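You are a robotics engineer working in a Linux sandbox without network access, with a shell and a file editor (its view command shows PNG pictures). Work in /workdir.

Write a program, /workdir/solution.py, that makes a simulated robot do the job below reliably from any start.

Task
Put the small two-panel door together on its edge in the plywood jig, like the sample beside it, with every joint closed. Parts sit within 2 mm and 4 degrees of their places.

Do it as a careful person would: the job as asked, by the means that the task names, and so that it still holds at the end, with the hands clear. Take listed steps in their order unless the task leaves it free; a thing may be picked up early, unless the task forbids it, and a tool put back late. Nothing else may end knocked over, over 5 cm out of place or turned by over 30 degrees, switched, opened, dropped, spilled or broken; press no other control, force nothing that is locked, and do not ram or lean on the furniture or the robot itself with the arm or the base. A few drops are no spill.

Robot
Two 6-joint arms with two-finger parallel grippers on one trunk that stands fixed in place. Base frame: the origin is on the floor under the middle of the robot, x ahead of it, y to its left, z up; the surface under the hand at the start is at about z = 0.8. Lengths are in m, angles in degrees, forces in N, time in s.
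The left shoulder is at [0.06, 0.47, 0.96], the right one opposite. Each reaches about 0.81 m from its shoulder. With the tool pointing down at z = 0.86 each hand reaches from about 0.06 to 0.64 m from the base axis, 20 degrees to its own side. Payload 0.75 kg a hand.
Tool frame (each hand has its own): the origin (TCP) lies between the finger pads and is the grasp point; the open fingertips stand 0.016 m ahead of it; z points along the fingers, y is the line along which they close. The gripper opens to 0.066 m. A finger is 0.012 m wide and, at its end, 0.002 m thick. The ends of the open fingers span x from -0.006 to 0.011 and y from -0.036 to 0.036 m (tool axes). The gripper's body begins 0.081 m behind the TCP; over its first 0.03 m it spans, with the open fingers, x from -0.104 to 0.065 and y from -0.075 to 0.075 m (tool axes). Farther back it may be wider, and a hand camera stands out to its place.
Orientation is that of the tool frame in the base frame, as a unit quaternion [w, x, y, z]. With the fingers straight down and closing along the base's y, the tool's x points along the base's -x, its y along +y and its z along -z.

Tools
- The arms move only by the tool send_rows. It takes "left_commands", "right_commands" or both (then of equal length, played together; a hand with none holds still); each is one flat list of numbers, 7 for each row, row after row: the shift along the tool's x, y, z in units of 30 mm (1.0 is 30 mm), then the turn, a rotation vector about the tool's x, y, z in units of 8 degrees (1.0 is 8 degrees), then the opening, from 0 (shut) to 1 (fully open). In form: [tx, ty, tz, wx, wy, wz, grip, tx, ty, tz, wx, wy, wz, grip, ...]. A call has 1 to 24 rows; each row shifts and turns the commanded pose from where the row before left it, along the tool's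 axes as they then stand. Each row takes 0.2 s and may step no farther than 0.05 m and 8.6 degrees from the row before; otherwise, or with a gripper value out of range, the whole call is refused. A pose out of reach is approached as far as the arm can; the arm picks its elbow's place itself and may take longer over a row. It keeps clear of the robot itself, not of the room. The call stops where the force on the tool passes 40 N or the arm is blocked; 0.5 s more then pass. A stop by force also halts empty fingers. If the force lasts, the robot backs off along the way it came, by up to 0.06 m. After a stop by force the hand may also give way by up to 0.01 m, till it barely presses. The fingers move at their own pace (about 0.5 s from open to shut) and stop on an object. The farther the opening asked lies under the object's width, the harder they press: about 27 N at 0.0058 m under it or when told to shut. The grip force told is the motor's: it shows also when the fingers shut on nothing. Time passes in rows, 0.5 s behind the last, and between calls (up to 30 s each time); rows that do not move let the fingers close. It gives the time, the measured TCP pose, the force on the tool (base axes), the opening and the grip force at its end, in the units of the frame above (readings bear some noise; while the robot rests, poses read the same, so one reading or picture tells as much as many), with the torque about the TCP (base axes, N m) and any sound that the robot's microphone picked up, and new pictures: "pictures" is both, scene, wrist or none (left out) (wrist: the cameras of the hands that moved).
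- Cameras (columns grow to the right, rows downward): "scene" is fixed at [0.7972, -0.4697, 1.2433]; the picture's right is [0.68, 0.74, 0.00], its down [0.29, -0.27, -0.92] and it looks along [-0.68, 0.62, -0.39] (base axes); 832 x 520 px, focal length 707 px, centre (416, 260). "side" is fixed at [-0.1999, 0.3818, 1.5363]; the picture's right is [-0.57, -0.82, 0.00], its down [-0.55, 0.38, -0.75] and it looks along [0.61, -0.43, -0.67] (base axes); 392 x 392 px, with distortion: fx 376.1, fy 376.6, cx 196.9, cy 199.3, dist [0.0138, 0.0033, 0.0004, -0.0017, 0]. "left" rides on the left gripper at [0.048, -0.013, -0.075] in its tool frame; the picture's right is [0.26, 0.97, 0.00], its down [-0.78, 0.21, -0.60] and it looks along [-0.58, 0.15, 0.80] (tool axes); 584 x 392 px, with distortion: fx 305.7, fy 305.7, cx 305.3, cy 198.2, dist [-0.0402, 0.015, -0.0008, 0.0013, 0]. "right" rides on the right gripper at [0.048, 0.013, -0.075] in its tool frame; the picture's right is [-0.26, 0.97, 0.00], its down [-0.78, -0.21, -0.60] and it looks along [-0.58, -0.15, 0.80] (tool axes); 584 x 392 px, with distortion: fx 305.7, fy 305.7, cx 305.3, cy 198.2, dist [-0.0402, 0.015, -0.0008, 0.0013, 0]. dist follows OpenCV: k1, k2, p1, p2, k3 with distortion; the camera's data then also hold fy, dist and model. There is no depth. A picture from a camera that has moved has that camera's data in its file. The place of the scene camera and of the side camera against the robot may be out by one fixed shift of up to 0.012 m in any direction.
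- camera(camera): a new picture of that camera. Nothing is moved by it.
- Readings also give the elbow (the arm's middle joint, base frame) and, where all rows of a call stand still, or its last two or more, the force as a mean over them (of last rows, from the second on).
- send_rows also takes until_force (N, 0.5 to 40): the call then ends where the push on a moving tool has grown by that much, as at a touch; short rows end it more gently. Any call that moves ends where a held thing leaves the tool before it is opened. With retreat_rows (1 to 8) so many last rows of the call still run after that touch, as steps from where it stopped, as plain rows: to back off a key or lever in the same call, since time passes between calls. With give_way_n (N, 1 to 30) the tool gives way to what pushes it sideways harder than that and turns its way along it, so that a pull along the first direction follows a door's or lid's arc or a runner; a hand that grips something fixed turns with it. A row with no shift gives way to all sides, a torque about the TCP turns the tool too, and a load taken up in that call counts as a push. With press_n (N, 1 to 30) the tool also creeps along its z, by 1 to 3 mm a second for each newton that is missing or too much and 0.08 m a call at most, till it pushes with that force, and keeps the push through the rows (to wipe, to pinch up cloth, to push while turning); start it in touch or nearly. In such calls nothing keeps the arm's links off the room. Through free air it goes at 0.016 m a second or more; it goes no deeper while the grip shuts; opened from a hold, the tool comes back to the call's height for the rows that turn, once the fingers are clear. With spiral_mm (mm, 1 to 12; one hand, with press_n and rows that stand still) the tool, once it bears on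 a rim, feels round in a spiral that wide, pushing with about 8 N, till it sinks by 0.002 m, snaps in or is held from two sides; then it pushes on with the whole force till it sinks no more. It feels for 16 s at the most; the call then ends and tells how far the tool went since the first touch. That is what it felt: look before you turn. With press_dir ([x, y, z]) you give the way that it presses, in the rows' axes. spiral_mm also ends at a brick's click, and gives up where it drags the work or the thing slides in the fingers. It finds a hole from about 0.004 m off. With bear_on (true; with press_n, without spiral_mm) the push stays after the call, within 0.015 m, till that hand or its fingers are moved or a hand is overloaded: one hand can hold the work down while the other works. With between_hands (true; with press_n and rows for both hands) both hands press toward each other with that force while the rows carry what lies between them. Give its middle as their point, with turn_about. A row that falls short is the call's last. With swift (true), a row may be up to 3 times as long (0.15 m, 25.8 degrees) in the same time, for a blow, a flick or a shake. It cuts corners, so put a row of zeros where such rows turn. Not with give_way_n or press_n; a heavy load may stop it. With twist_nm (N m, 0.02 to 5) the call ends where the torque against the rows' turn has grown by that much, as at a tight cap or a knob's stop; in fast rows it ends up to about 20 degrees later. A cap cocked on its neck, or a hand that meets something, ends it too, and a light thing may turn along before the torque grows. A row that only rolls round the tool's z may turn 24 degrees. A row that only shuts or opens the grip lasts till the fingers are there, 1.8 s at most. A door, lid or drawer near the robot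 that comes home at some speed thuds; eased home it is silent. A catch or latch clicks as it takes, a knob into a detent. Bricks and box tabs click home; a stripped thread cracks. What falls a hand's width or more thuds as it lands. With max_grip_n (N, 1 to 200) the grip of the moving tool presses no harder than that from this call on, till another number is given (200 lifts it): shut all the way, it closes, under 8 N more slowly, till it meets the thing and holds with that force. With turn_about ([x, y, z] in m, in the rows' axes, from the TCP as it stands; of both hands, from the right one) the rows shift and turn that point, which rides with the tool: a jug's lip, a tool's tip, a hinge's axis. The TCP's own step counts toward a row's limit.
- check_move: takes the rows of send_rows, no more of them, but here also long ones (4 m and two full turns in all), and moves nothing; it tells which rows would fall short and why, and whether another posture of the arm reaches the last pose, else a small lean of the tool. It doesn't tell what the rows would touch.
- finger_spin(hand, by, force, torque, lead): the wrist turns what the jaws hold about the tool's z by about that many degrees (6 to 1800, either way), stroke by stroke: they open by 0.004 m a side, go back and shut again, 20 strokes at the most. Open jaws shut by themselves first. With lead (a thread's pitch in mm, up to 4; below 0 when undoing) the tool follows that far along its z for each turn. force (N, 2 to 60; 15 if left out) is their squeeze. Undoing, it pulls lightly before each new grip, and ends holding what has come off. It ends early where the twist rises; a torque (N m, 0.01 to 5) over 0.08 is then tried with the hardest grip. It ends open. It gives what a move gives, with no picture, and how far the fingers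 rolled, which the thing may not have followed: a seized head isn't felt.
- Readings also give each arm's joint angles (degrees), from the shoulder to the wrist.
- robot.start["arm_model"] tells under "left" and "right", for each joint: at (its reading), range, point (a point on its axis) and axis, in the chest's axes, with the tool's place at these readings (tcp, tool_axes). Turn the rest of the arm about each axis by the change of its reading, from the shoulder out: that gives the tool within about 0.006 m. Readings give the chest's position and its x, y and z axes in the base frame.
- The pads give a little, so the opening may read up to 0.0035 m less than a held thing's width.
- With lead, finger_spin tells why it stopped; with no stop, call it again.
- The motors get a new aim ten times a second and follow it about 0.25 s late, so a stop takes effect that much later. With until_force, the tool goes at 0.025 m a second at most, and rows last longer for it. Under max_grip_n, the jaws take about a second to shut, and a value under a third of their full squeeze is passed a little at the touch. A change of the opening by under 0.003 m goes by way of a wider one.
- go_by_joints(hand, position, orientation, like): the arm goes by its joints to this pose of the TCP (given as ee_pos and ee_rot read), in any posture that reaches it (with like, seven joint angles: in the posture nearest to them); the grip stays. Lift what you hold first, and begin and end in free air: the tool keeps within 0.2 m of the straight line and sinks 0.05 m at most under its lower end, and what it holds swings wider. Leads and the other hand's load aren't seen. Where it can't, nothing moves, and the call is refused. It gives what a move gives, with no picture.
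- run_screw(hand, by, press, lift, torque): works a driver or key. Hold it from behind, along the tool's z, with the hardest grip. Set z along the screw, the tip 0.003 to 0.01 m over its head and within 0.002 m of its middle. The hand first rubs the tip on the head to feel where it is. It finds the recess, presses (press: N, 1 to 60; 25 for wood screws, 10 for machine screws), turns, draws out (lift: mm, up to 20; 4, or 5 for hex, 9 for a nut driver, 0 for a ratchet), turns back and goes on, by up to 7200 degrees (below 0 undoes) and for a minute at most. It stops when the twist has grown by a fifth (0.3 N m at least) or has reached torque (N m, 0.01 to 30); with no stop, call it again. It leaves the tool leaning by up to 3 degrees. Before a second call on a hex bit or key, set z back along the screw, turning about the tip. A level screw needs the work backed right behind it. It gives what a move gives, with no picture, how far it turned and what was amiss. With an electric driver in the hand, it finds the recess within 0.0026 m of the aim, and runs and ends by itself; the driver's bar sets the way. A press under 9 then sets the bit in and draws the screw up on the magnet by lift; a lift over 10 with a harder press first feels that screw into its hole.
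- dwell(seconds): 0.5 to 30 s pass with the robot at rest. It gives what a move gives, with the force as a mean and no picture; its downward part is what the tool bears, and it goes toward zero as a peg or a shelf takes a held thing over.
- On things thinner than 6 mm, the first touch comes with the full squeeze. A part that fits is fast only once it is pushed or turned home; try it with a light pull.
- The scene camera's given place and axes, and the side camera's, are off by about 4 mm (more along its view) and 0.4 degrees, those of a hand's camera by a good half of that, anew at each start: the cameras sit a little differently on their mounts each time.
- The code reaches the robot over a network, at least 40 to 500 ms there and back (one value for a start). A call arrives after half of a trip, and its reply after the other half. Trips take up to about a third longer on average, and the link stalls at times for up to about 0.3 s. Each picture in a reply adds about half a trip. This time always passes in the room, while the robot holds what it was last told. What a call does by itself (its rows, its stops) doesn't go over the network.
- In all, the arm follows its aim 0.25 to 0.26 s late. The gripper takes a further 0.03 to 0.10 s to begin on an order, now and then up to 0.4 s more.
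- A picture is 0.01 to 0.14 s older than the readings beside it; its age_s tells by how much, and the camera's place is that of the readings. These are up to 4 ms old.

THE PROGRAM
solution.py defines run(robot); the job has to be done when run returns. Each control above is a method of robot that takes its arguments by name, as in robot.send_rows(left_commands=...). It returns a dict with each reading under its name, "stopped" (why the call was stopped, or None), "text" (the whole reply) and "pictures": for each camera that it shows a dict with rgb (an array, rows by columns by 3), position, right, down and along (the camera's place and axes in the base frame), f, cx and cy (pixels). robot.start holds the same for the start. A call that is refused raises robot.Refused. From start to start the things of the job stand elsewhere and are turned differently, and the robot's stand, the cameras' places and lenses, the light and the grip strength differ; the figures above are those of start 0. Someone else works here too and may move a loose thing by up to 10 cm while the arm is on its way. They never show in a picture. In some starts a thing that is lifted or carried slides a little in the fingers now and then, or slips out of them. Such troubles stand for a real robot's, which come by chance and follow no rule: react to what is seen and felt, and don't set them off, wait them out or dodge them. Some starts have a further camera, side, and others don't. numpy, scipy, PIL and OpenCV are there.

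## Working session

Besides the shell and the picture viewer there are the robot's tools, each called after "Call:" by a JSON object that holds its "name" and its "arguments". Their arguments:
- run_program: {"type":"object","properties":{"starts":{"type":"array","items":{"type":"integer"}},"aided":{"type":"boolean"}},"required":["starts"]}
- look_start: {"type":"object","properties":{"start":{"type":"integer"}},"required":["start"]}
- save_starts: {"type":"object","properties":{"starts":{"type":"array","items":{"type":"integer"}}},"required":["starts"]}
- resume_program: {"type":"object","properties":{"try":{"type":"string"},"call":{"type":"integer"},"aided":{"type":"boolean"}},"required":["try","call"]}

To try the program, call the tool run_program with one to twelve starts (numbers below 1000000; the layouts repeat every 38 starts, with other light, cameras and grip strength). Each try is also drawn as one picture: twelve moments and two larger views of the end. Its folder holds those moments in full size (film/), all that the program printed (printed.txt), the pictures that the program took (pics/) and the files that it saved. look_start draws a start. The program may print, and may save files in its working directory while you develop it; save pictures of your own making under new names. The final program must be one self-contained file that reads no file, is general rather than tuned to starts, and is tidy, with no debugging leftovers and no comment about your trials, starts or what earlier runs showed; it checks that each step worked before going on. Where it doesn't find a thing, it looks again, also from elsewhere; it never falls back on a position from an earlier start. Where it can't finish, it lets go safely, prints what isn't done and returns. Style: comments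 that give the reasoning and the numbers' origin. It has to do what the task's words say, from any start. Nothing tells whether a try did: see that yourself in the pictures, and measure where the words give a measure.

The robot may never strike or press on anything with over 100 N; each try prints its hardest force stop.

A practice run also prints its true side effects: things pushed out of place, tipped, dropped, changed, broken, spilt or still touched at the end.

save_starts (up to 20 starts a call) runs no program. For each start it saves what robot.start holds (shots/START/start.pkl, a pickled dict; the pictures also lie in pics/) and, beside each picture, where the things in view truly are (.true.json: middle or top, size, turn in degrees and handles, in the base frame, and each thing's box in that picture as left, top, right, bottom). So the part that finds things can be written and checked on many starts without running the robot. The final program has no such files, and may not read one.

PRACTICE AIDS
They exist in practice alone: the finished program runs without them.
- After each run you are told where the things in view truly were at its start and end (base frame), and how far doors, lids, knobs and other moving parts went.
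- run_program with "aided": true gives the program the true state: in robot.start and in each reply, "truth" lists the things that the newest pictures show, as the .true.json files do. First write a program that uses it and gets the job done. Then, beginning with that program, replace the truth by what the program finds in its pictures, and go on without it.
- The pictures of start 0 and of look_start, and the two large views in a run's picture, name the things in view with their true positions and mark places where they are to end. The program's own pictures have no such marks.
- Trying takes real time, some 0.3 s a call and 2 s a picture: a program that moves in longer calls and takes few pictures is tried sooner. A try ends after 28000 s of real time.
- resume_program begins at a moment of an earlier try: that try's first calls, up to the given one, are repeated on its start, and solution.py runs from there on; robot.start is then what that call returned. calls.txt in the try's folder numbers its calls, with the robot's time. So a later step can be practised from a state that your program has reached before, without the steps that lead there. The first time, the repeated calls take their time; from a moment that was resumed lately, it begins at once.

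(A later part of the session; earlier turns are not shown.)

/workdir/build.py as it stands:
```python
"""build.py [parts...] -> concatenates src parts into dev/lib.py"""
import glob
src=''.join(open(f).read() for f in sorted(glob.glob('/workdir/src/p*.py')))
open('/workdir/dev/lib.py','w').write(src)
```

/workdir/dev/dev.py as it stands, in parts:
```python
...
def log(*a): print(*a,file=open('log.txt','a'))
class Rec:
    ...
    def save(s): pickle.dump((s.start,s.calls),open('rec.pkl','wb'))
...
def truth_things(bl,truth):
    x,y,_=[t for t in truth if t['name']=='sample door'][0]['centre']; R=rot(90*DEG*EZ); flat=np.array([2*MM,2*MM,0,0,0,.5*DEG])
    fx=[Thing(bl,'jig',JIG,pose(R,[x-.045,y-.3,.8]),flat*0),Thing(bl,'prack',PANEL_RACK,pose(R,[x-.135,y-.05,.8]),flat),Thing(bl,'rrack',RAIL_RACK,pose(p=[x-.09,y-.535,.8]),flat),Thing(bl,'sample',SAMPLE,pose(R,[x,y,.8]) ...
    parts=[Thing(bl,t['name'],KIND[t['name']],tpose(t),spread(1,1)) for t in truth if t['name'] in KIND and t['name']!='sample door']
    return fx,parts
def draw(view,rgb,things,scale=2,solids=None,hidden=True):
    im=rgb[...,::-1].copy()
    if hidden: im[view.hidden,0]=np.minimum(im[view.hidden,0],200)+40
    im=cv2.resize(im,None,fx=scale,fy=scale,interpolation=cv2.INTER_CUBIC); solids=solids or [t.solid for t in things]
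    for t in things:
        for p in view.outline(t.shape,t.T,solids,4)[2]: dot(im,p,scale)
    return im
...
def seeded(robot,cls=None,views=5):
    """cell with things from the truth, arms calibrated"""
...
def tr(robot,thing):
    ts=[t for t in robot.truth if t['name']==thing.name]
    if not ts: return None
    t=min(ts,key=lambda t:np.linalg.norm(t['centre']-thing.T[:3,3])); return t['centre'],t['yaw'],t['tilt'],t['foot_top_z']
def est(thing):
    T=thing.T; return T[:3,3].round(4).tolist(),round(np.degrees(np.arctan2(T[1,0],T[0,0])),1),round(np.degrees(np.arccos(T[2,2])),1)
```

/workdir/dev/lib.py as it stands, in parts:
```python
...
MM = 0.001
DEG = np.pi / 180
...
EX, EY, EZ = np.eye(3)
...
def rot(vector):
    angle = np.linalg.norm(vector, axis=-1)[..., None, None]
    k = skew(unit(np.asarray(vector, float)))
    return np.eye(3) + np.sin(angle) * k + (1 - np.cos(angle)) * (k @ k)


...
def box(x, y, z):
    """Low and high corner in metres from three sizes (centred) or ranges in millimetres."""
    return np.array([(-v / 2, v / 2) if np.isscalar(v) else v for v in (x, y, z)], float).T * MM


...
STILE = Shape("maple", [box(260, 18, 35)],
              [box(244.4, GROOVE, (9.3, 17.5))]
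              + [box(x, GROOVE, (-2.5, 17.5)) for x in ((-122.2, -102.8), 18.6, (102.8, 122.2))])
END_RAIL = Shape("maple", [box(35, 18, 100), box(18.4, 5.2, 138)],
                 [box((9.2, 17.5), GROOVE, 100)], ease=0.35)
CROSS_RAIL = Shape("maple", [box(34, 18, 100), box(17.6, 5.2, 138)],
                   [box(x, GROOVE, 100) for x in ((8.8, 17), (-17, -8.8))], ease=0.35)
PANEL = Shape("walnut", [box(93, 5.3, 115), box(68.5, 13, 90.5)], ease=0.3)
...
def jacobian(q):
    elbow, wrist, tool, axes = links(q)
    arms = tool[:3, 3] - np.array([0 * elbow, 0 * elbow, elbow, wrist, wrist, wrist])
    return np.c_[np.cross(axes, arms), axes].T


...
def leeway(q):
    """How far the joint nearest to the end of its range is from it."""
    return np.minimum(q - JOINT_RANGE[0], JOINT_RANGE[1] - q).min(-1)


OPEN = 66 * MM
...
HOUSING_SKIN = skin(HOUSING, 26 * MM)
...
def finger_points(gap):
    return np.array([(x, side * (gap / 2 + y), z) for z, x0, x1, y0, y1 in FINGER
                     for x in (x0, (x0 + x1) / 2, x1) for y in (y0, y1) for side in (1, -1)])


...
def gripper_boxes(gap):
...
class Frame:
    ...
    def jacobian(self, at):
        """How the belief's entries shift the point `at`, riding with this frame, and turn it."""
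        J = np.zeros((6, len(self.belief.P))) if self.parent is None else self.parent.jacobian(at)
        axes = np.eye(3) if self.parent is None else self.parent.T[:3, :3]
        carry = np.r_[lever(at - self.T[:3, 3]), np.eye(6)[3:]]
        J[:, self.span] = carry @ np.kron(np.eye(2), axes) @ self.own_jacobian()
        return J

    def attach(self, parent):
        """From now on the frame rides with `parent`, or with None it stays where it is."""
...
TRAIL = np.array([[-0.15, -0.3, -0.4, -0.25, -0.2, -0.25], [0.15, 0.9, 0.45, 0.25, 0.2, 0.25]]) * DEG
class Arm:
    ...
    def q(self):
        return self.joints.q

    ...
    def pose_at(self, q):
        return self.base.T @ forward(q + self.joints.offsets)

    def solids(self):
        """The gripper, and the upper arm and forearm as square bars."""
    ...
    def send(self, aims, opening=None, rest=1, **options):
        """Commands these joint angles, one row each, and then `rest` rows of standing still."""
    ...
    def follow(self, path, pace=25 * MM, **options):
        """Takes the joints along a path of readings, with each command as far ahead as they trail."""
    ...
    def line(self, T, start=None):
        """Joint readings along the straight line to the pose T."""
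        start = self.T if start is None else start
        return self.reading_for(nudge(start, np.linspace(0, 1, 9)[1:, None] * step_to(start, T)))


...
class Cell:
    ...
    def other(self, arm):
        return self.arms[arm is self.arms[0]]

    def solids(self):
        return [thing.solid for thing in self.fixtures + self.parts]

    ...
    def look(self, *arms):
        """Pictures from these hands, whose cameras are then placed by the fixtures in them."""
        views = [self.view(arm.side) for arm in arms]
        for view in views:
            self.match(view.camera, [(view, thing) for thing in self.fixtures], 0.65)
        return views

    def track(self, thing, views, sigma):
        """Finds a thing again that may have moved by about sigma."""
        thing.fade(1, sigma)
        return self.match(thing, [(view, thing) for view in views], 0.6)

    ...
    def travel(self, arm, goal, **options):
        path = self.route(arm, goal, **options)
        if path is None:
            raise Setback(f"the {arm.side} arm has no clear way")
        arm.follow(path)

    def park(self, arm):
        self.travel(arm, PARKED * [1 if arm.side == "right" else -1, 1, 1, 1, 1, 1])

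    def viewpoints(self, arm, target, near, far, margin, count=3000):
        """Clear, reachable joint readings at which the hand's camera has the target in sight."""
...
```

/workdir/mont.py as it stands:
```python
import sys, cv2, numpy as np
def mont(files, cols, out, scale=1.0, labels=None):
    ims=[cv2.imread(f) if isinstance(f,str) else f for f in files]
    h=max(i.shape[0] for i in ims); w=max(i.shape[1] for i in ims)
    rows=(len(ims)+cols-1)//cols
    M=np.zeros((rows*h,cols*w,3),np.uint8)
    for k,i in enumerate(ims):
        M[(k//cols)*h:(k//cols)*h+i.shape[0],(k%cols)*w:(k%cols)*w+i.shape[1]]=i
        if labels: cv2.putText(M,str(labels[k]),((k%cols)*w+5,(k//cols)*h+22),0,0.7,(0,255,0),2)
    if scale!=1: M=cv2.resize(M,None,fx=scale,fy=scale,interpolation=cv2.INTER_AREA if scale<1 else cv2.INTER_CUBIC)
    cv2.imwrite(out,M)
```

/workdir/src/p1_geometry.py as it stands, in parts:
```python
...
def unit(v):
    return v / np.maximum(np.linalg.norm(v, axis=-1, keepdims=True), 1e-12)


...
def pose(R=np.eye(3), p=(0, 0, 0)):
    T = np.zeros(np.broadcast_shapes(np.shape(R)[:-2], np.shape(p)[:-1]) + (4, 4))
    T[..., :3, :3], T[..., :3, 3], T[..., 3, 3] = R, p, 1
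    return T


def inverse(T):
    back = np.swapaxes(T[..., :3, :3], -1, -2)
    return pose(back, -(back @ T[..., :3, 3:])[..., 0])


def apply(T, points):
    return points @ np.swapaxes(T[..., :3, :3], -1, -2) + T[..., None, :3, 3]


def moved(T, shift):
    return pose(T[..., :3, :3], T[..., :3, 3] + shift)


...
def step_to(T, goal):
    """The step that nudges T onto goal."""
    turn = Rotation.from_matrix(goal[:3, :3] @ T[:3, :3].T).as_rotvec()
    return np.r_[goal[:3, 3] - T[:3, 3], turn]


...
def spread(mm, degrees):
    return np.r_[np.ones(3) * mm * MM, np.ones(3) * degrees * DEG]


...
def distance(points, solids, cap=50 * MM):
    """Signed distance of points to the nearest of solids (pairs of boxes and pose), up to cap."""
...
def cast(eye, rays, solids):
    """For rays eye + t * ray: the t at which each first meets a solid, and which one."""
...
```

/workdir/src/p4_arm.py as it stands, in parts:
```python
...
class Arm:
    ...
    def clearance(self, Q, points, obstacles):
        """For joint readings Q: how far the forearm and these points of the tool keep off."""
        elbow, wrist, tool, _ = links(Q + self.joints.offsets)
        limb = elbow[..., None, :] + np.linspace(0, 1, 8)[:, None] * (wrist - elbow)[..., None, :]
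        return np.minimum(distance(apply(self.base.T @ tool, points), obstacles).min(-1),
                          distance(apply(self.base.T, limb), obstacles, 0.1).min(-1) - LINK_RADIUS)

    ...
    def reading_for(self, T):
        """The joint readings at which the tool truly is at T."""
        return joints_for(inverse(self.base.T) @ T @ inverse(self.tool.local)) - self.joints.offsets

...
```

```bash
cd /workdir; cat runs/008_start12/log.txt
```

```text
scene (np.float64(0.9705882352941176), 612)
left (np.float64(0.9244444444444444), 450)
right (np.float64(0.9894179894179894), 378)
left 87 [ -86.1    -1.57  126.16   66.59   39.7  -167.75] err [-0.2   0.07  0.32  0.41  0.25 -0.31] lead [ 0.05  0.83  0.13 -0.16 -0.45  0.06] [-1.  1.  1.  1. -1. -1.]
left 90 [-79.89  32.37  63.42  41.33  79.52 166.15] err [-0.18  0.45  0.14  0.08  0.46 -0.47] lead [ 0.33  0.45 -0.54 -0.33 -0.26  0.72] [ 1.  1. -1. -1.  1.  1.]
left 90 [ -37.39   40.38   41.55  -24.01   88.33 -167.3 ] err [ 0.05  0.42  0.1  -0.5   0.35  0.21] lead [ 0.1   0.48 -0.5   0.25 -0.15 -0.46] [ 1.  1. -1. -1.  1. -1.]
left 84 [-80.39  46.9   59.34  50.11  95.86  28.27] err [-0.06  0.47  0.38  0.16  0.33 -0.03] lead [-0.09  0.43  0.07  0.09 -0.13  0.28] [-1.  1.  1.  1.  1.  1.]
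left 87 [-36.52 -10.13 118.59 -50.99  40.39 -65.13] err [ 0.04 -0.14  0.28 -0.08  0.32 -0.2 ] lead [ 0.11 -0.16  0.17 -0.17 -0.52 -0.05] [ 1. -1.  1. -1. -1. -1.]
right 172 [ 85.57  54.79  39.09 -50.52 100.69 148.95] err [ 0.07  1.44 -1.83 -0.51  0.99 -0.58] lead [ 0.08 -0.54  1.43  0.26 -0.79  0.83] [ 1.  1. -1. -1.  1.  1.]
right 183 [ 17.64  -8.87 149.81  99.99  32.45 160.29] err [-0.13  0.37  0.37  0.89  0.28 -1.11] lead [-0.02  0.53 -0.77 -1.14 -0.48  0.86] [-1.  1. -1. -1. -1. -1.]
right 178 [  83.83   26.85   86.94  -56.66   71.98 -165.91] err [ 0.27  0.66 -0.02 -0.56  0.41  0.1 ] lead [-0.42  0.24  0.47  0.31 -0.21 -0.35] [-1.  1.  1. -1.  1. -1.]
right 175 [   8.94   -8.03  147.29   80.71   41.35 -166.26] err [ 0.13  0.27  0.11  0.56  0.07 -0.6 ] lead [-0.28  0.63 -0.51 -0.31 -0.27  0.35] [-1.  1. -1.  1. -1. -1.]
right 172 [ 67.81 -10.02 148.56 -97.46  22.07  94.12] err [ 0.01 -0.04  0.34 -0.13  0.12  0.22] lead [-0.16  0.94  0.11  0.38 -0.32  0.03] [-1.  1.  1.  1. -1.  1.]
dq [ 0.15 -0.55 -0.01  0.38 -0.03 -0.04] err [ 0.06  0.58  0.06 -0.07  0.12  0.03] lead [ 0.09 -0.88  0.39  0.32 -0.32 -0.28] cart [-0.31 -0.19 -4.84] creep 0.12554039792970118 [ 2.7  5.2 -0.3]
dq [ 0.17 -0.63 -0.01  0.12  0.15  0.04] err [ 0.1   0.6   0.24 -0.03  0.25  0.06] lead [ 0.05 -0.9   0.21  0.28 -0.05 -0.31] cart [-1.   -1.16 -6.07] creep 0.0 [ 2.2  4.3 -1.8]
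dq [-0.11 -0.57 -0.34  0.08 -0.22 -0.15] err [ 0.12  0.58 -0.1   0.02  0.04 -0.01] lead [-0.27 -0.88 -0.3   0.23 -0.24 -0.24] cart [-0.48  1.08 -4.14] creep 0.0 [-0.3  0.2 -3.1]
dq [-0.41 -0.65  0.11 -0.02 -0.23 -0.21] err [ 0.07  0.56  0.34  0.02  0.03 -0.01] lead [-0.22 -0.86  0.11  0.23 -0.23 -0.24] cart [-1.17 -1.   -6.49] creep 0.0 [ 2.6  5.8 -1.9]
dq [ 0.34 -0.67  0.49 -0.46 -0.08  1.02] err [ 0.04  0.58 -0.08 -0.36 -0.06 -0.  ] lead [ 0.11 -0.88  0.53  0.11 -0.14  0.25] cart [ 0.54  1.04 -3.46] creep 0.1884054861137938 [ 1.5  4.8 -0.8]
dq [-1.17  0.35 -1.08  0.36 -0.83 -0.93] err [ 0.24  0.52  0.05 -0.02  0.4   0.03] lead [-0.39  0.38 -0.45  0.27 -0.6  -0.28] cart [-1.42 -0.09 -4.37] creep 0.0 [-3.1 -5.1  1. ]
dq [ 0.59 -1.41  0.64  0.25  0.33  0.22] err [ 0.14  0.71  0.08 -0.16  0.17  0.34] lead [ 0.01 -1.01  0.37  0.41  0.03 -0.09] cart [-0.68  0.08 -5.81] creep 0.0 [ 3.3  6.2 -2.3]
dq [-0.1  -0.53 -0.56  0.37  0.01 -0.65] err [-0.    0.47 -0.24  0.    0.18 -0.3 ] lead [-0.15 -0.77 -0.16  0.25  0.02  0.05] cart [ 0.62  0.43 -2.34] creep 0.0 [-0.1 -1.3 -2.5]
dq [ 0.32 -1.49  2.04 -0.49 -0.33  1.32] err [-0.1   0.79 -0.16 -0.09  0.03 -0.33] lead [ 0.25 -1.09  0.61 -0.16 -0.23  0.58] cart [ 1.15  0.1  -5.15] creep 0.05704042623165116 [ 2.7  5.6 -0.8]
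dq [-0.21  0.17 -1.39  0.46  0.02 -0.51] err [-0.23  0.42 -0.12  0.38 -0.06 -0.63] lead [ 0.08  0.48 -0.28 -0.13 -0.14  0.38] cart [ 0.96 -0.66 -3.44] creep 0.0 [-3.  -6.1 -1.1]
dq [-1.32 -0.21  0.22 -0.76 -1.28  0.09] err [ 0.09  0.37  0.15 -0.42  0.08  0.16] lead [-0.24 -0.67  0.3   0.17 -0.28  0.09] cart [-0.14 -0.19 -3.07] creep 0.0 [2.3 5.6 0.3]
dq [-0.78  1.52 -4.72  2.24  0.75 -3.53] err [ 0.12  0.56 -0.15 -0.12  0.4  -0.17] lead [-0.27  0.34 -0.25  0.37 -0.2  -0.08] cart [-0.06  0.07 -3.52] creep 0.0 [-2.8 -5.3 -0.4]
dq [ 1.93 -2.92  5.05 -1.46 -0.13  4.16] err [-0.16  0.82 -0.19  0.18  0.09 -0.47] lead [ 0.31 -1.12  0.64 -0.43 -0.29  0.72] cart [ 1.12 -0.4  -5.87] creep 0.17153086754856095 [ 2.5  6.5 -1.7]
dq [ 0.06 -0.61  0.02 -0.09 -0.2   0.38] err [-0.07  0.54  0.23 -0.22 -0.08  0.29] lead [ 0.22 -0.84  0.22 -0.03 -0.12 -0.04] cart [ 0.25 -0.96 -5.3 ] creep 0.0 [ 2.3  3.7 -1. ]
dq [ 0.06 -0.7  -0.11  0.24  0.09 -0.33] err [-0.05  0.62  0.    0.03 -0.02  0.04] lead [ 0.2  -0.92 -0.4   0.22  0.22 -0.29] cart [ 0.29 -0.18 -5.1 ] creep 0.0 [ 0.2  0.3 -2.9]
dq [ 0.15 -0.24 -0.39 -0.01  0.09  0.01] err [-0.03  0.25 -0.09  0.03  0.2   0.15] lead [ 0.18 -0.55 -0.31  0.22 -0.   -0.4 ] cart [ 0.36 -0.45 -1.51] creep 0.0 [-0.1 -2.4 -2.5]
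dq [-0.01  0.23 -1.12  0.47  0.14 -0.97] err [ 0.1   0.7  -0.27 -0.09  0.36  0.38] lead [ 0.05  0.2  -0.13  0.34 -0.16 -0.63] cart [ 0.26  0.66 -3.83] creep 0.09388221643688686 [-1.4 -5.4  0.4]
dq [ 1.5  -0.44  1.31 -0.59  0.22  1.95] err [-0.06  0.43 -0.23  0.05  0.24 -0.28] lead [ 0.21 -0.73  0.68 -0.3  -0.04  0.53] cart [ 0.83 -0.2  -2.19] creep 0.0 [ 2.3  4.5 -1. ]
dq [-1.68 -1.49  0.49  0.27 -1.18 -1.57] err [ 0.14  0.96 -0.28  0.44  0.62 -0.2 ] lead [-0.29 -1.26  0.73 -0.19 -0.82 -0.05] cart [-0.83 -0.15 -6.85] creep 0.0 [ 1.6  4.5 -1.9]
dq [-0.04 -0.95  0.53 -0.61 -0.68  0.55] err [-0.05  0.79 -0.07 -0.3   0.29  0.17] lead [-0.1  -1.09  0.52  0.05 -0.49  0.08] cart [ 1.06 -0.76 -5.21] creep 0.0 [ 2.4  5.4 -2.1]
dq [ 0.15 -0.37 -0.19  0.21 -0.29  0.07] err [-0.04  0.42 -0.37  0.11  0.25  0.01] lead [ 0.19 -0.72 -0.03  0.14 -0.45  0.24] cart [ 0.96  0.47 -1.35] creep 0.15251144101607692 [ 0.9  1.5 -1.9]
dq [ 0.31 -0.66  0.53  0.13  0.09 -0.09] err [-0.12  0.65  0.11 -0.18 -0.01 -0.08] lead [ 0.27 -0.95  0.34  0.43  0.21 -0.17] cart [ 0.75 -0.98 -5.57] creep 0.0 [ 4.   4.9 -2.6]
dq [-0.11  0.48 -0.57 -0.32 -0.51  0.7 ] err [ 0.04  0.66 -0.28 -0.1   0.33  0.22] lead [-0.19  0.24 -0.12 -0.15 -0.53  0.03] cart [ 0.66  0.34 -3.38] creep 0.0 [-2.6 -4.4  0.4]
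dq [ 0.39  0.49 -2.23  1.07  0.67 -1.48] err [-0.    0.63 -0.14 -0.09  0.46 -0.01] lead [ 0.15  0.27 -0.26  0.34 -0.26 -0.24] cart [ 0.6  -0.93 -4.07] creep 0.0 [-2.1 -5.  -0.7]
0 moved [ 0.05  0.13  0.11  0.12  0.07  0.06  0.2  -0.02  0.01  0.02 -0.01 -0.08 -0.17 -0.01 -0.11 -0.06 -0.11 -0.11  0.01 -0.16 -0.03 -0.19 -0.01 -0.19]
0 lead  [ 0.21  0.18  0.17  0.15  0.18  0.21  0.11  0.23  0.12  0.   -0.09 -0.11 -0.04 -0.12 -0.12 -0.16 -0.15 -0.14 -0.25 -0.19 -0.26 -0.16 -0.25 -0.16]
1 moved [-0.04  0.18  0.17  0.19  0.13  0.29  0.13  0.11 -0.02  0.08 -0.01 -0.01 -0.07  0.04 -0.01 -0.01  0.03 -0.27 -0.33 -0.1  -0.42 -0.1  -0.13 -0.03]
1 lead  [ 0.25  0.27  0.3   0.31  0.38  0.29  0.36  0.45  0.27 -0.   -0.19 -0.38 -0.51 -0.75 -0.94 -1.13 -1.35 -1.29 -1.15 -1.26 -1.04 -1.13 -1.21 -1.38]
2 moved [-0.04  0.12  0.29  0.24  0.12  0.1   0.44  0.13  0.06 -0.06 -0.29 -0.08 -0.05 -0.07 -0.3  -0.38  0.04 -0.14 -0.4  -0.03 -0.5   0.08 -0.35 -0.16]
2 lead  [ 0.47  0.54  0.45  0.41  0.5   0.6   0.36  0.43  0.16  0.03  0.12 -0.   -0.15 -0.28 -0.18 -0.   -0.24 -0.3  -0.09 -0.26  0.04 -0.24 -0.09 -0.14]
3 moved [ 0.03  0.06  0.73 -0.13  0.04  0.02 -0.04  0.07 -0.    0.02  0.01  0.02 -0.   -0.51  0.    0.    0.01 -0.   -0.71 -0.02  0.01  0.01 -0.05  0.01]
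3 lead  [ 0.4   0.44 -0.19  0.04  0.1   0.17  0.32  0.35  0.25  0.13  0.02 -0.1  -0.19  0.22  0.12  0.02 -0.09 -0.19  0.42  0.33  0.22  0.11  0.06 -0.05]
4 moved [ 0.38  0.02  0.01  0.17 -0.2   0.19  0.36 -0.01  0.16  0.02 -0.51  0.    0.13 -0.13 -0.18  0.02 -0.13  0.08 -0.11 -0.12 -0.22  0.08 -0.67  0.13]
4 lead  [-0.12 -0.04  0.05 -0.01  0.29  0.19 -0.06  0.04 -0.21 -0.34  0.07 -0.03 -0.26 -0.23 -0.14 -0.26 -0.24 -0.42 -0.41 -0.39 -0.27 -0.45  0.12 -0.11]
```

```bash
cd /workdir/src && sed -i 's/^TRAIL = .*/TRAIL = np.array([[-0.18, -1.0, -0.25, -0.2, -0.25, -0.2], [0.18, 0.35, 0.4, 0.2, 0.1, 0.2]]) * DEG/' p4_arm.py && cat > p6_grasp.py <<'EOF'


# --------------------------------------------------------------------------------------
# Choosing grasps
# --------------------------------------------------------------------------------------

# The fingers close in towards their tips, so the pads bear mainly on this patch.
PINCH = np.array([2.5, 0, 10]) * MM
PAD = np.array([(x, 0, z) for x in (-2, 2.5, 7) for z in (1, 6, 10, 14)]) * MM


@functools.cache
def grasps(shape):
    """Tool poses in the part's axes, the part's width there, and a cost for a poor hold."""
    ends = (-43, -34, -20, 0, 20, 34, 43)
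    if shape is STILE:
        places = [(0, 1, itertools.product((-60, -30, -12, 0, 12, 30, 60), [0], (-11, -5, 5, 11))),
                  (0, 2, itertools.product((-30, 0, 30), (-2, 2), [0]))]
    elif shape is PANEL:
        places = [(1, 1, itertools.product((-22, -10, 0, 10, 22), [0], (-38, -30, 30, 38)))]
    else:
        places = [(0, 0, itertools.product([0], (-3, 0, 3), ends)),
                  (0, 1, itertools.product((-10, 0, 10), [0], ends)),
                  (1, 0, itertools.product([0], [0], (-61, 61)))]
    angles = np.arange(0, 360, 7.5)[:, None] * DEG
    poses, widths, costs = [], [], []
    for block, axis, points in places:
        half, closing = shape.bulk[block, 1], np.eye(3)[axis]
        for point, side in itertools.product(np.array(list(points)) * MM, (closing, -closing)):
            across = np.roll(closing, 1)
            R = rot(angles * closing) @ np.c_[across, side, np.cross(across, side)]
            T = pose(R, point - R @ PINCH)
            borne = (np.abs(apply(T, PAD)) < half).all(-1).mean(-1)
            # The part's weight turns it in the fingers the more, the farther off they hold.
            lever_cost = (np.linalg.norm(point) / (50 * MM)) ** 2 * (2 if shape is STILE else 0.3)
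            good = borne > 0.3
            poses.append(T[good])
            widths.append(np.full(good.sum(), 2 * half[axis]))
            costs.append(3 * (1 - borne[good]) ** 2 + lever_cost)
    return np.concatenate(poses), np.concatenate(widths), np.concatenate(costs)


def posture_cost(Q):
    """Grows as the joints near the ends of their ranges; infinite beyond."""
    free = leeway(Q)
    return np.where(free > 0, np.exp(-free / (8 * DEG)) + 0.3 * Q[..., 3] ** 2, np.inf)


def backed(T, length):
    return moved(T, -length * T[..., :3, 2])


def reach_cost(cell, arm, part, T, rise):
    """For each grasp of the part at T: the cost of the arm getting there, and the room it has.

    The hand has to come and go along its fingers, and to move the part upright by `rise`.
    """
    poses, widths, costs = grasps(part.shape)
    tool = T @ poses
    way = arm.reading_for(np.stack([tool, backed(tool, APPROACH), moved(tool, rise * EZ)], 1))
    cost = costs + posture_cost(way).max(1) + np.where(np.ptp(way, axis=1).max(1) < 45 * DEG, 0, np.inf)
    obstacles, room = cell.obstacles(part), np.zeros(len(poses))
    for width in np.unique(widths):
        k = np.flatnonzero(np.isfinite(cost) & (widths == width))
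        fingers = finger_points(width + 2 * PLAY)
        # The fingertips may all but touch the bench; the rest of the hand keeps well off.
        tips = distance(apply(tool[k], fingers), obstacles).min(-1)
        k, tips = k[tips > MM], tips[tips > MM]
        body = arm.clearance(way[k], HOUSING_SKIN, obstacles + [(part.shape.bulk, T)]).min(-1)
        k, tips, body = k[body > 8 * MM], tips[body > 8 * MM], body[body > 8 * MM]
        near = np.concatenate([apply(thing.T, thing.shape.skin) for thing in cell.parts + cell.fixtures
                               if thing is not part])
        near = near[np.linalg.norm(near - T[:3, 3], axis=1) < 0.2]
        outline = [(gripper_boxes(width + 2 * PLAY), np.eye(4))]
        poked = distance(apply(inverse(tool[k]), near), outline, 20 * MM).min(-1, initial=20 * MM)
        room[k] = np.minimum(tips, poked)
        cost[k] += 2 * np.exp(-room[k] / (2 * MM)) + 2 * np.exp(-(body - 8 * MM) / (8 * MM))
    return np.where(room > MM, cost, np.inf)


APPROACH = 35 * MM
PLAY = 4 * MM
EOF
python3 /workdir/build.py; cd /workdir/dev; cat > t3.py <<'EOF'
from dev import *
def offline(s):
    st=pickle.load(open(f'../shots/{s}/start.pkl','rb'))
    import json
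    tr_={}
    for c in('scene','side','left','right'):
        for t in json.load(open(f'../shots/{s}/pics/000_{c}.true.json'))['things']: tr_[t['name'],tuple(t['centre'])]=t
    class R: start=st
    c=Cell(R); c.fixtures,c.parts=truth_things(c.belief,list(tr_.values())); j=c.fixtures[0].T[:3,3]
    c.furniture.append((np.array([box((102,600),(-231,415),(0,31)),box((120,200),(-785,-245),(0,34)),box((235,600),2000,(0,150))]),pose(p=j)))
    return c
def desc(T): return 'tilt %.0f az %.0f'%(np.degrees(np.arccos(-T[2,2])),np.degrees(np.arctan2(T[1,2],T[0,2])))
if __name__=='__main__':
  for s in map(int,sys.argv[1:]):
    c=offline(s); print('start',s,c.fixtures[0].T[:3,3])
    for p in c.parts:
        out=[]
        for a in c.arms:
            t=time.time(); cost=reach_cost(c,a,p,p.T,0.04); k=cost.argmin(); G=grasps(p.shape)[0][k]
            out.append(f'{a.side} n={np.isfinite(cost).sum()}/{len(cost)} best {cost[k]:.2f} {desc(p.T@G)} {time.time()-t:.1f}s' if np.isfinite(cost[k]) else '-')
        print('  ',p.name,est(p),out)
EOF
python3 t3.py 12 0 1 5
```

```text
start 12 [ 0.4  -0.03  0.8 ]
   door stile ([0.342, 0.007, 0.817], np.float64(-97.0), np.float64(0.0)) ['left n=123/3264 best 0.52 tilt 8 az -97 0.1s', 'right n=185/3264 best 0.47 tilt 15 az 83 0.1s']
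   end rail ([0.42, -0.396, 0.809], np.float64(-14.0), np.float64(90.0)) ['-', 'right n=101/4124 best 0.56 tilt 0 az -104 0.1s']
   end rail ([0.376, -0.382, 0.809], np.float64(156.0), np.float64(90.0)) ['-', 'right n=98/4124 best 0.58 tilt 8 az -114 0.1s']
   cross rail ([0.297, -0.375, 0.809], np.float64(-180.0), np.float64(90.0)) ['-', 'right n=302/4124 best 0.35 tilt 0 az 90 0.1s']
   raised panel ([0.282, 0.22, 0.861], np.float64(-90.0), np.float64(0.0)) ['left n=370/1920 best 0.12 tilt 0 az -90 0.1s', 'right n=73/1920 best 0.40 tilt 45 az 90 0.0s']
   raised panel ([0.338, 0.22, 0.861], np.float64(-90.0), np.float64(0.0)) ['left n=377/1920 best 0.46 tilt 0 az -90 0.1s', 'right n=49/1920 best 0.92 tilt 52 az 90 0.0s']
   door stile ([0.279, 0.008, 0.817], np.float64(-94.0), np.float64(180.0)) ['left n=274/3264 best 0.06 tilt 7 az -94 0.1s', 'right n=324/3264 best 0.06 tilt 15 az 86 0.2s']
start 0 [0.45 0.07 0.8 ]
   door stile ([0.381, 0.051, 0.817], np.float64(-97.0), np.float64(0.0)) ['left n=304/3264 best 0.08 tilt 8 az -97 0.1s', 'right n=183/3264 best 0.16 tilt 23 az 83 0.1s']
   end rail ([0.516, 0.12, 0.809], np.float64(-13.0), np.float64(90.0)) ['-', '-']
   end rail ([0.314, -0.11, 0.809], np.float64(86.0), np.float64(90.0)) ['left n=28/4124 best 1.11 tilt 30 az -4 0.0s', 'right n=105/4124 best 0.35 tilt 0 az -4 0.0s']
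   cross rail ([0.471, -0.096, 0.869], np.float64(-145.0), np.float64(0.0)) ['left n=45/4124 best 0.24 tilt 45 az -55 0.0s', 'right n=487/4124 best 0.12 tilt 23 az 35 0.1s']
   raised panel ([0.332, 0.32, 0.861], np.float64(-90.0), np.float64(0.0)) ['left n=408/1920 best 0.12 tilt 0 az -90 0.1s', '-']
   raised panel ([0.388, 0.32, 0.861], np.float64(-90.0), np.float64(0.0)) ['left n=414/1920 best 0.46 tilt 0 az -90 0.1s', '-']
   door stile ([0.297, 0.103, 0.817], np.float64(-88.0), np.float64(180.0)) ['left n=391/3264 best 0.04 tilt 0 az 121 0.1s', 'right n=172/3264 best 0.18 tilt 22 az 92 0.0s']
start 1 [ 0.45 -0.08  0.8 ]
   door stile ([0.383, -0.073, 0.817], np.float64(-90.0), np.float64(0.0)) ['left n=109/3264 best 0.31 tilt 22 az -90 0.0s', 'right n=353/3264 best 0.07 tilt 7 az 90 0.1s']
   end rail ([0.379, -0.434, 0.809], np.float64(-51.0), np.float64(90.0)) ['-', 'right n=27/4124 best 0.86 tilt 23 az -141 0.0s']
   end rail ([0.471, -0.253, 0.809], np.float64(106.0), np.float64(90.0)) ['-', 'right n=17/4124 best 0.56 tilt 0 az 16 0.0s']
   cross rail ([0.379, -0.437, 0.827], np.float64(-166.0), np.float64(90.0)) ['-', 'right n=439/4124 best 0.30 tilt 0 az 104 0.1s']
   raised panel ([0.332, 0.17, 0.861], np.float64(-90.0), np.float64(0.0)) ['left n=351/1920 best 0.12 tilt 0 az -90 0.1s', 'right n=95/1920 best 0.35 tilt 38 az 90 0.0s']
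   raised panel ([0.388, 0.17, 0.861], np.float64(-90.0), np.float64(0.0)) ['left n=344/1920 best 0.46 tilt 0 az -90 0.1s', 'right n=68/1920 best 0.83 tilt 45 az 90 0.0s']
   door stile ([0.313, -0.05, 0.817], np.float64(-93.0), np.float64(180.0)) ['left n=180/3264 best 0.11 tilt 15 az -93 0.1s', 'right n=363/3264 best 0.05 tilt 8 az 87 0.1s']
start 5 [0.4  0.02 0.8 ]
   door stile ([0.317, 0.05, 0.818], np.float64(-90.0), np.float64(6.0)) ['left n=43/3264 best 1.30 tilt 16 az 69 0.0s', 'right n=74/3264 best 0.93 tilt 23 az 76 0.0s']
   end rail ([0.311, 0.059, 0.858], np.float64(91.0), np.float64(52.0)) ['left n=513/4124 best 0.03 tilt 8 az 1 0.1s', 'right n=360/4124 best 0.17 tilt 23 az 1 0.1s']
   end rail ([0.322, -0.329, 0.809], np.float64(28.0), np.float64(90.0)) ['-', 'right n=296/4124 best 0.33 tilt 0 az -62 0.1s']
   cross rail ([0.414, -0.285, 0.809], np.float64(77.0), np.float64(90.0)) ['-', 'right n=183/4124 best 0.35 tilt 7 az 167 0.1s']
   raised panel ([0.282, 0.27, 0.861], np.float64(-90.0), np.float64(0.0)) ['left n=384/1920 best 0.12 tilt 0 az -90 0.1s', 'right n=19/1920 best 0.84 tilt 60 az 90 0.0s']
   raised panel ([0.338, 0.27, 0.861], np.float64(-90.0), np.float64(0.0)) ['left n=381/1920 best 0.46 tilt 0 az -90 0.1s', 'right n=3/1920 best 2.05 tilt 68 az 90 0.0s']
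   door stile ([0.248, -0.056, 0.817], np.float64(-93.0), np.float64(180.0)) ['left n=218/3264 best 0.10 tilt 7 az -93 0.1s', 'right n=380/3264 best 0.04 tilt 0 az 135 0.1s']
```

```bash
cd /workdir; cat > dev/exp.py <<'EOF'
from dev import *
FLIPS={STILE:[np.eye(3),rot(np.pi*EZ)],END_RAIL:[np.eye(3),rot(np.pi*EX)]}
FLIPS[CROSS_RAIL]=FLIPS[PANEL]=[np.eye(3),rot(np.pi*EX),rot(np.pi*EY),rot(np.pi*EZ)]
def desc(T): return 'tilt %.0f az %.0f xup %.2f'%(np.degrees(np.arccos(-T[2,2])),np.degrees(np.arctan2(T[1,2],T[0,2])),T[2,0])
N=[0]
def snap(c,views,tag):
    N[0]+=1; ims=[]
    for v in views: ims.append(draw(v,v.rgb,c.fixtures+c.parts,2,hidden=False))
    mont(ims,2,f'd{N[0]:02d}_{tag}.jpg')
_v=Cell.view
def view(s,name,picture=None):
    picture=picture or s.robot.camera(camera=name)['pictures'][name]
    v=_v(s,name,picture); v.rgb=picture['rgb']; return v
Cell.view=view
def direct(c,part,seat,rise,arms=None):
    best=(np.inf,)
    for a in arms or c.arms:
        pick=reach_cost(c,a,part,part.T,0.04)
        for F in FLIPS[part.shape]:
            cost=pick+reach_cost(c,a,part,seat@pose(F),rise); k=cost.argmin()
            if cost[k]<best[0]: best=(cost[k],a,k,seat@pose(F))
    return best
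def settle(a,T,tries=3,tol=0.5*MM):
    for n in range(tries):
        a.follow(a.line(T),pace=10*MM); e=step_to(a.T,T); log('  settle',e*U)
        if np.linalg.norm(e[:3])<tol: break
def pick(c,a,part,k,lift=0.045):
    G,w=grasps(part.shape)[0][k],grasps(part.shape)[1][k]
    log('pick',part.name,a.side,desc(part.T@G),'pinch',apply(G,PINCH[None])*1e3,'w',w)
    a.send([],opening=OPEN)
    c.travel(a,a.reading_for(backed(part.T@G,APPROACH)))
    v=c.look(a); log(' track',c.track(part,v,spread(1,1)),est(part),tr(c.robot,part))
    a.send([],opening=w+2*PLAY+2*MM)
    settle(a,backed(part.T@G,0.012),2,MM); settle(a,part.T@G,2,MM)
    o=a.send([],opening=0,rest=4); log(' gap',a.gap,o[a.side+'_grasp_force'],a.force)
    part.attach(a.tool); a.load=part; L0=part.local
    a.follow(a.line(moved(a.T,lift*EZ)),pace=10*MM)
    v=c.look(a)+[c.view('scene')]; log(' held',c.track(part,v,spread(2,2)),step_to(L0,part.local)*U,est(part),tr(c.robot,part),a.gap); snap(c,v,'held')
def observe(c,b,target,axis):
    Q=c.viewpoints(b,target,0.15,0.3,0.035,6000); C=b.pose_at(Q)@b.camera.local
    d=target-C[:,:3,3]; r=np.linalg.norm(d,axis=1)
    sol=c.solids()+c.other(b).solids()
    vis=np.array([cast(e,dd[None],sol)[0][0]>0.93 for e,dd in zip(C[:,:3,3],d)])
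    s=np.linalg.norm(np.cross(unit(d),axis),axis=1)**2/r*vis*(1-0.5*unit(d)[:,2]**2)
    log(' observer',len(Q),d[s.argmax()]); c.travel(b,Q[s.argmax()])
def aim(c,a,part,goal,tip,tol=0.3*MM,tries=8):
    """corrects with the first three joints"""
    for n in range(tries):
        e=apply(goal,tip[None])[0]-apply(part.T,tip[None])[0]; log('  aim',e*1e3,step_to(part.T,goal)[3:]/DEG)
        if np.abs(e[:2]).max()<tol and abs(e[2])<MM: break
        J=a.joints.jacobian(apply(part.T,tip[None])[0])[:3,a.joints.span][:,:3]
        dq=np.linalg.solve(J,e); go=np.abs(dq)>0.02*DEG
        lead=np.where(dq>0,TRAIL[1,:3],TRAIL[0,:3]); now=(a.aim-a.q)[:3]
        lead=np.where(np.sign(dq)==a.way[:3],now,lead); a.way[:3]=np.where(go,np.sign(dq),a.way[:3])
        new=a.aim.copy(); new[:3]=np.where(go,a.q[:3]+dq+lead,new[:3]); a.send(np.linspace(a.aim,new,3)[1:])
def lower(c,a,part,seat,tip,heights):
    for h in heights:
        T=moved(seat,h*MM*EZ)@inverse(part.local); a.follow(a.line(T,a.pose_at(lower.q)),pace=3*MM); lower.q=a.reading_for(T)
        log('  lower',h,(apply(part.T,tip[None])[0]-apply(seat,tip[None])[0])*1e3,step_to(seat,part.T)[3:]/DEG,a.force)
def place(c,a,part,seat,depth,tip,refs=()):
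    b=c.other(a); L0=part.local; log('place',part.name,desc(seat@inverse(part.local)))
    c.travel(a,a.reading_for(moved(seat,(depth+0.025)*EZ)@inverse(part.local)))
    hover=moved(seat,(depth+0.004)*EZ)
    a.follow(a.line(hover@inverse(part.local)),pace=10*MM)
    observe(c,b,apply(hover,tip[None])[0],EX)
    for n in range(2):
        v=c.look(a,b)+[c.view('scene')]
        for r in refs: c.track(r,v,spread(0.1,0.1))
        log(' hover',c.track(part,v,spread(2,2) if n==0 else spread(.05,.05)),step_to(L0,part.local)*U,est(part),tr(c.robot,part))
        G=part.jacobian(apply(part.T,tip[None])[0]); log('   sd',np.sqrt(np.diag(G@c.belief.P@G.T))*U)
        if n==0: settle(a,hover@inverse(part.local),2)
    snap(c,v,'hover')
    aim(c,a,part,moved(seat,(depth+0.002)*EZ),tip)
    lower.q=a.q; L0=part.local
    lower(c,a,part,seat,tip,[depth/MM-2,depth/MM-5,depth/MM/2,0,-4,-10,-16])
    v=c.look(a,b)+[c.view('scene')]; log(' down',c.track(part,v,spread(2,2)),step_to(L0,part.local)*U,est(part),tr(c.robot,part)); snap(c,v,'down')
    a.follow([a.q]); a.send([],opening=a.gap+0.012,rest=3); part.attach(None); a.load=None
    a.follow(a.line(backed(a.T,APPROACH)),pace=10*MM); a.send([],opening=OPEN)
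    v=c.look(a,b)+[c.view('scene')]; log(' released',c.track(part,v,spread(1,1)),est(part),step_to(seat,part.T)*U,tr(c.robot,part)); snap(c,v,'released')
    c.park(b)
EOF
cat > solution.py <<'EOF'
import sys; sys.path.insert(0,'/workdir/dev')
from exp import *
def run(robot):
    robot=Rec(robot)
    try:
        c=seeded(robot,views=4); jig=c.fixtures[0]
        st=[p for p in c.parts if p.shape is STILE and p.T[2,2]>0][0]
        cost,a,k,seat=direct(c,st,moved(jig.T,0.0295*EZ),0.03); log('cost',cost)
        pick(c,a,st,k); place(c,a,st,seat,0.0156,np.array([0,0,-.0175])); c.park(a)
        r=[p for p in c.parts if p.shape is CROSS_RAIL][0]
        cost,a,k,seat=direct(c,r,moved(st.T,0.0675*EZ),0.03); log('cost',cost)
        pick(c,a,r,k); place(c,a,r,seat,0.019,np.array([0,0,-.069*np.sign(seat[2,2])]),[st])
    finally: robot.save()
EOF
```

```text
(no output)
```

Call:
{"name": "run_program", "arguments": {"starts": [12], "aided": true}}

```text
start 12: the program ran to its end; ended at 445 s after 157 calls; force stops 0; side effects: none; picture: runs/009_start12/film.png
truly, at the start (base frame, m): door stile middle [0.342, 0.007, 0.817], turned -97.0 degrees; end rail middle [0.42, -0.396, 0.809], turned -14.0 degrees; end rail middle [0.376, -0.382, 0.809], turned 156.0 degrees; cross rail middle [0.297, -0.375, 0.809], turned -180.0 degrees; raised panel middle [0.282, 0.22, 0.861], turned -90.0 degrees; raised panel middle [0.338, 0.22, 0.861], turned -90.0 degrees; door stile middle [0.279, 0.008, 0.817], turned -94.0 degrees; sample door middle [0.445, 0.27, 0.897], turned -90.0 degrees
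truly, at the end (base frame, m): door stile middle [0.4, -0.03, 0.829], turned -90.0 degrees; end rail middle [0.42, -0.396, 0.809], turned -14.0 degrees; end rail middle [0.376, -0.382, 0.809], turned 156.0 degrees; cross rail middle [0.349, -0.027, 0.849], turned 100.0 degrees; raised panel middle [0.282, 0.22, 0.861], turned -90.0 degrees; raised panel middle [0.338, 0.22, 0.861], turned -90.0 degrees; door stile middle [0.279, 0.008, 0.817], turned -94.0 degrees; sample door middle [0.445, 0.27, 0.897], turned -90.0 degrees; paper-wrapped board middle [0.702, 0.062, 0.815], turned -90.0 degrees; small pigeonhole drawer middle [0.74, -0.151, 0.857], turned -1.0 degrees; small pigeonhole drawer middle [0.75, 0.09, 0.857], turned -178.0 degrees; small framed panel middle [0.78, -0.025, 0.892], turned -94.0 degrees
```

```bash
cd /workdir; cat runs/009_start12/log.txt | sed 's/np.float64//g'; ls runs/009_start12
```

```text
scene ((0.9705882352941176), 612)
left ((0.9244444444444444), 450)
right ((0.9894179894179894), 378)
left 87 [ -86.1    -1.57  126.16   66.59   39.7  -167.75] err [-0.07 -0.25  0.02  0.28  0.28 -0.28] lead [-0.11  0.6   0.38 -0.08 -0.53  0.08] [-1.  1.  1.  1. -1. -1.]
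left 90 [-79.98  32.62  63.13  41.41  79.75 166.04] err [-0.08  0.04  0.02  0.07  0.31 -0.21] lead [ 0.26  0.31 -0.27 -0.27 -0.21  0.41] [ 1.  1. -1. -1.  1.  1.]
left 91 [-37.36 -15.28 136.86 -94.87  20.64 -67.34] err [ 0.11 -0.69  0.4  -2.06  0.22  1.36] lead [ 0.07 -0.31 -0.    1.86 -0.47 -1.56] [ 1. -1.  1. -1. -1. -1.]
left 95 [ -49.54   42.24   32.58  -13.     96.04 -115.26] err [ 0.04  0.4  -0.74 -0.37  0.4  -0.13] lead [-0.22 -0.05  0.49  0.57 -0.3  -0.07] [-1.  1. -1.  1.  1. -1.]
right 186 [ 78.75  42.51  46.22 -40.73  94.23 164.99] err [ 0.16  0.36 -0.58 -0.21  0.41 -0.01] lead [ 0.02 -0.01  0.33  0.01 -0.66  0.21] [ 1.  1. -1. -1. -1.  1.]
right 172 [  76.53   46.75   48.49  -47.01   94.38 -165.48] err [-0.07  0.15  0.17 -0.19 -0.13 -0.17] lead [-0.11  0.2   0.23 -0.01 -0.12 -0.03] [-1.  1.  1. -1. -1. -1.]
right 174 [  28.83  -19.37  143.55   54.25   18.87 -153.09] err [-0.16 -0.63  0.25  2.1   0.24 -1.89] lead [-0.02 -0.37  0.15 -1.9  -0.49  2.09] [-1. -1.  1.  1. -1.  1.]
right 164 [  3.57  16.82 123.27  79.64  61.24 127.48] err [ 0.05 -0.21  0.28  0.74  0.35 -0.34] lead [-0.23  0.56 -0.53 -0.54 -0.25  0.54] [-1.  1. -1.  1.  1.  1.]
cost 0.953890549472292
pick door stile right tilt 15 az 81 xup -0.26 pinch [[ 0.  0. 11.]] w 0.018000000000000002
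 track ((0.996), 250) ([0.3419, 0.0068, 0.8181], (-97.5), (0.3)) ([0.342, 0.007, 0.817], -97.0, 0, [0.8, 0.835])
  settle [ 1.8  -0.46 -1.36  0.14 -0.04 -0.14]
  settle [ 0.87  0.62  0.06  0.05 -0.13  0.01]
  settle [ 2.21  0.52 -1.47  0.48 -0.07 -0.12]
  settle [ 0.09  0.69  0.11  0.37 -0.3  -0.16]
 gap 0.0175 20.9 [-0.4 -1.1  4.9]
 held ((0.8732876712328768), 292) [-0.49  0.22  0.42  0.29 -0.28 -0.01] ([0.3412, 0.0035, 0.8567], (-97.6), (1.1)) ([0.342, 0.003, 0.857], -98.0, 1, [0.837, 0.877]) 0.0175
place door stile tilt 15 az 93 xup -0.25
 observer 16 [ 0.17 -0.16 -0.14]
 hover ((0.7464539007092199), 564) [ 1.75 -0.82  2.84  0.15  0.06 -0.17] ([0.3993, -0.0323, 0.8471], (-89.7), (0.5)) ([0.399, -0.032, 0.847], -90.0, 1, [0.828, 0.866])
   sd [0.2  0.15 0.15 0.07 0.2  0.08]
  settle [ 0.12  1.01  2.04  0.4  -0.21  0.16]
  settle [ 0.85  1.07  2.46  0.39 -0.38  0.13]
 hover ((0.4963235294117647), 544) [ 1.92 -0.88  2.61  0.25  0.16 -0.18] ([0.3998, -0.0312, 0.8467], (-90.1), (0.4)) ([0.399, -0.03, 0.85], -90.0, 1, [0.832, 0.868])
   sd [0.15 0.25 0.21 0.1  0.2  0.09]
  aim [0.26 1.29 0.42] [ 0.32 -0.19  0.13]
  aim [ 0.87 -2.14 -0.82] [-0.16 -0.15 -0.27]
  aim [1.75 0.09 2.57] [ 0.18 -0.18 -0.17]
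  aim [0.46 1.63 0.82] [ 0.35 -0.37 -0.05]
  aim [-0.18 -1.39  0.17] [ 0.12 -0.14 -0.02]
  aim [-0.04 -1.18  0.03] [ 0.12 -0.29 -0.12]
  aim [0.56 1.15 2.12] [ 0.37 -0.53 -0.15]
  aim [-0.33 -0.77  0.  ] [ 0.12 -0.13 -0.18]
  lower 13.6 [-1.07 -0.27 13.33] [0.03 0.31 0.01] [0.5 0.7 3. ]
  lower 10.6 [-0.83 -0.33 12.93] [-0.06  0.23 -0.01] [-2.4 -2.5  7.8]
  lower 7.8 [-0.5  -0.03 12.93] [ 0.1   0.07 -0.04] [-0.5 -1.8 10. ]
  lower 0 [ 0.79 -1.08  4.87] [-0.15 -0.02 -0.08] [-0.4 -2.1 10.3]
  lower -4 [ 1.21 -1.09  4.86] [-0.16 -0.18 -0.1 ] [-4.  -6.4 14.4]
  lower -10 [ 1.63 -0.19  3.59] [ 0.26 -0.28 -0.05] [-3.9 -7.9 17.8]
  lower -16 [1.46 1.61 0.21] [ 0.65 -0.37 -0.09] [-6.4 -8.  17.1]
 down ((0.7583892617449665), 447) [-2.39 -0.01 -6.01  1.7  -3.11 -0.4 ] ([0.4016, -0.0273, 0.8358], (-90.1), (4.3)) ([0.401, -0.03, 0.837], -90.0, 3, [0.812, 0.863])
 released ((0.5407725321888412), 466) ([0.3995, -0.0275, 0.835], (-89.9), (3.9)) [-0.46  2.45  5.52  3.57 -1.67 -0.  ] ([0.4, -0.03, 0.829], -90.0, 0, [0.812, 0.847])
cost 1.2544729684731823
pick cross rail right tilt 30 az -90 xup 0.50 pinch [[ 0.  3. 20.]] w 0.034
 track ((0.8848920863309353), 139) ([0.2965, -0.3755, 0.8102], (-179.8), (90.2)) ([0.297, -0.375, 0.809], -180.0, 90, [0.8, 0.818])
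  settle [-0.81 -1.54 -2.31 -0.36  0.15  0.3 ]
  settle [-0.3  -1.76 -2.33 -0.2   0.15  0.3 ]
  settle [ 0.64 -1.57 -2.6  -0.65  0.17  0.11]
  settle [ 0.47 -1.07 -2.99 -0.25  0.07  0.05]
 gap 0.0331 20.6 [-1.9 -1.8  1.4]
 held ((0.9458128078817734), 203) [-0.31  0.04  0.4  -1.7  -0.39 -1.83] ([0.2952, -0.3733, 0.8564], (-179.2), (89.2)) ([0.296, -0.373, 0.856], -179.0, 89, [0.846, 0.866]) 0.0331
place cross rail tilt 61 az 0 xup -0.88
 observer 4 [-0.01 -0.2  -0.21]
 hover ((0.7907949790794979), 239) [ 0.7  -0.   -0.16  2.51  0.5   1.79] ([0.3989, -0.0287, 0.9258], (86.8), (4.0)) ([0.4, -0.03, 0.924], 88.0, 4, [0.854, 0.994])
   sd [0.27 0.28 0.2  0.12 0.16 0.52]
  settle [ 1.2   0.55  2.24  0.44 -0.29  0.42]
  settle [ 0.53 -0.64  1.45  0.47 -0.16 -0.09]
 hover ((0.8530612244897959), 245) [ 0.51  0.01 -0.01  2.63  0.47  1.93] ([0.3991, -0.0269, 0.9246], (90.0), (3.6)) ([0.4, -0.027, 0.925], 92.0, 4, [0.855, 0.995])
   sd [0.22 0.23 0.18 0.1  0.13 0.38]
  aim [ 0.55 -0.22 -1.06] [ 0.37 -0.09  0.09]
  aim [-0.87 -2.53 -0.83] [-0.11  0.06  0.22]
  aim [-0.55 -1.14  0.44] [0.37 0.06 0.1 ]
  aim [0.13 0.48 1.51] [ 0.58 -0.09 -0.04]
  aim [-0.45 -0.4  -1.04] [0.26 0.06 0.04]
  aim [ 1.36 -0.96 -0.08] [ 0.17  0.16 -0.  ]
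  aim [1.64 0.28 1.23] [ 0.37 -0.11  0.1 ]
  aim [-0.68  1.2   1.23] [ 0.36 -0.1   0.1 ]
  lower 17.0 [-0.25  0.46 18.1 ] [-0.09 -0.09  0.3 ] [0.2 1.3 1.8]
  lower 14.0 [-0.65 -1.22 13.93] [-0.33  0.07  0.02] [0.4 1.5 2.1]
  lower 9.5 [ 0.74 -0.35 13.69] [-0.08 -0.35  0.01] [-0.9 -0.9  4.2]
  lower 0 [ 4.55  0.41 13.23] [-0.49 -1.48  0.63] [-2.1 -3.1 11.5]
  lower -4 [ 5.17  0.92 13.17] [-0.27 -1.54  0.49] [-1.1  0.1 12.4]
  lower -10 [ 6.61  2.26 13.14] [-0.19 -2.23  0.76] [-2.9 -4.1 16.8]
  lower -16 [ 8.01  3.89 12.76] [ 0.04 -2.67  1.01] [-1.8 -2.6 18.6]
 down ((0.8706467661691543), 201) [ 0.22 -0.43 -1.29  0.3   2.91 -1.53] ([0.403, -0.0239, 0.9154], (91.7), (2.6)) ([0.404, -0.024, 0.916], 93.0, 3, [0.846, 0.986])
 released ((0.17557251908396945), 262) ([0.4029, -0.024, 0.9148], (91.7), (2.6)) [ 3.35  3.5  12.28 -1.52  0.13  1.62] ([0.349, -0.027, 0.849], 100.0, 99, [0.829, 0.87])
calls.txt
d01_held.jpg
d02_hover.jpg
d03_down.jpg
d04_released.jpg
d05_held.jpg
d06_hover.jpg
d07_down.jpg
d08_released.jpg
film
film.png
log.txt
pics
printed.txt
rec.pkl
solution.py
```

```bash
cd /workdir; python3 -c "
from mont import mont
mont(['runs/009_start12/d02_hover.jpg','runs/009_start12/d04_released.jpg'],1,'v/a.png',0.5)
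mont(['runs/009_start12/d06_hover.jpg','runs/009_start12/d07_down.jpg'],1,'v/b.png',0.5)"
```

```text
(no output)
```

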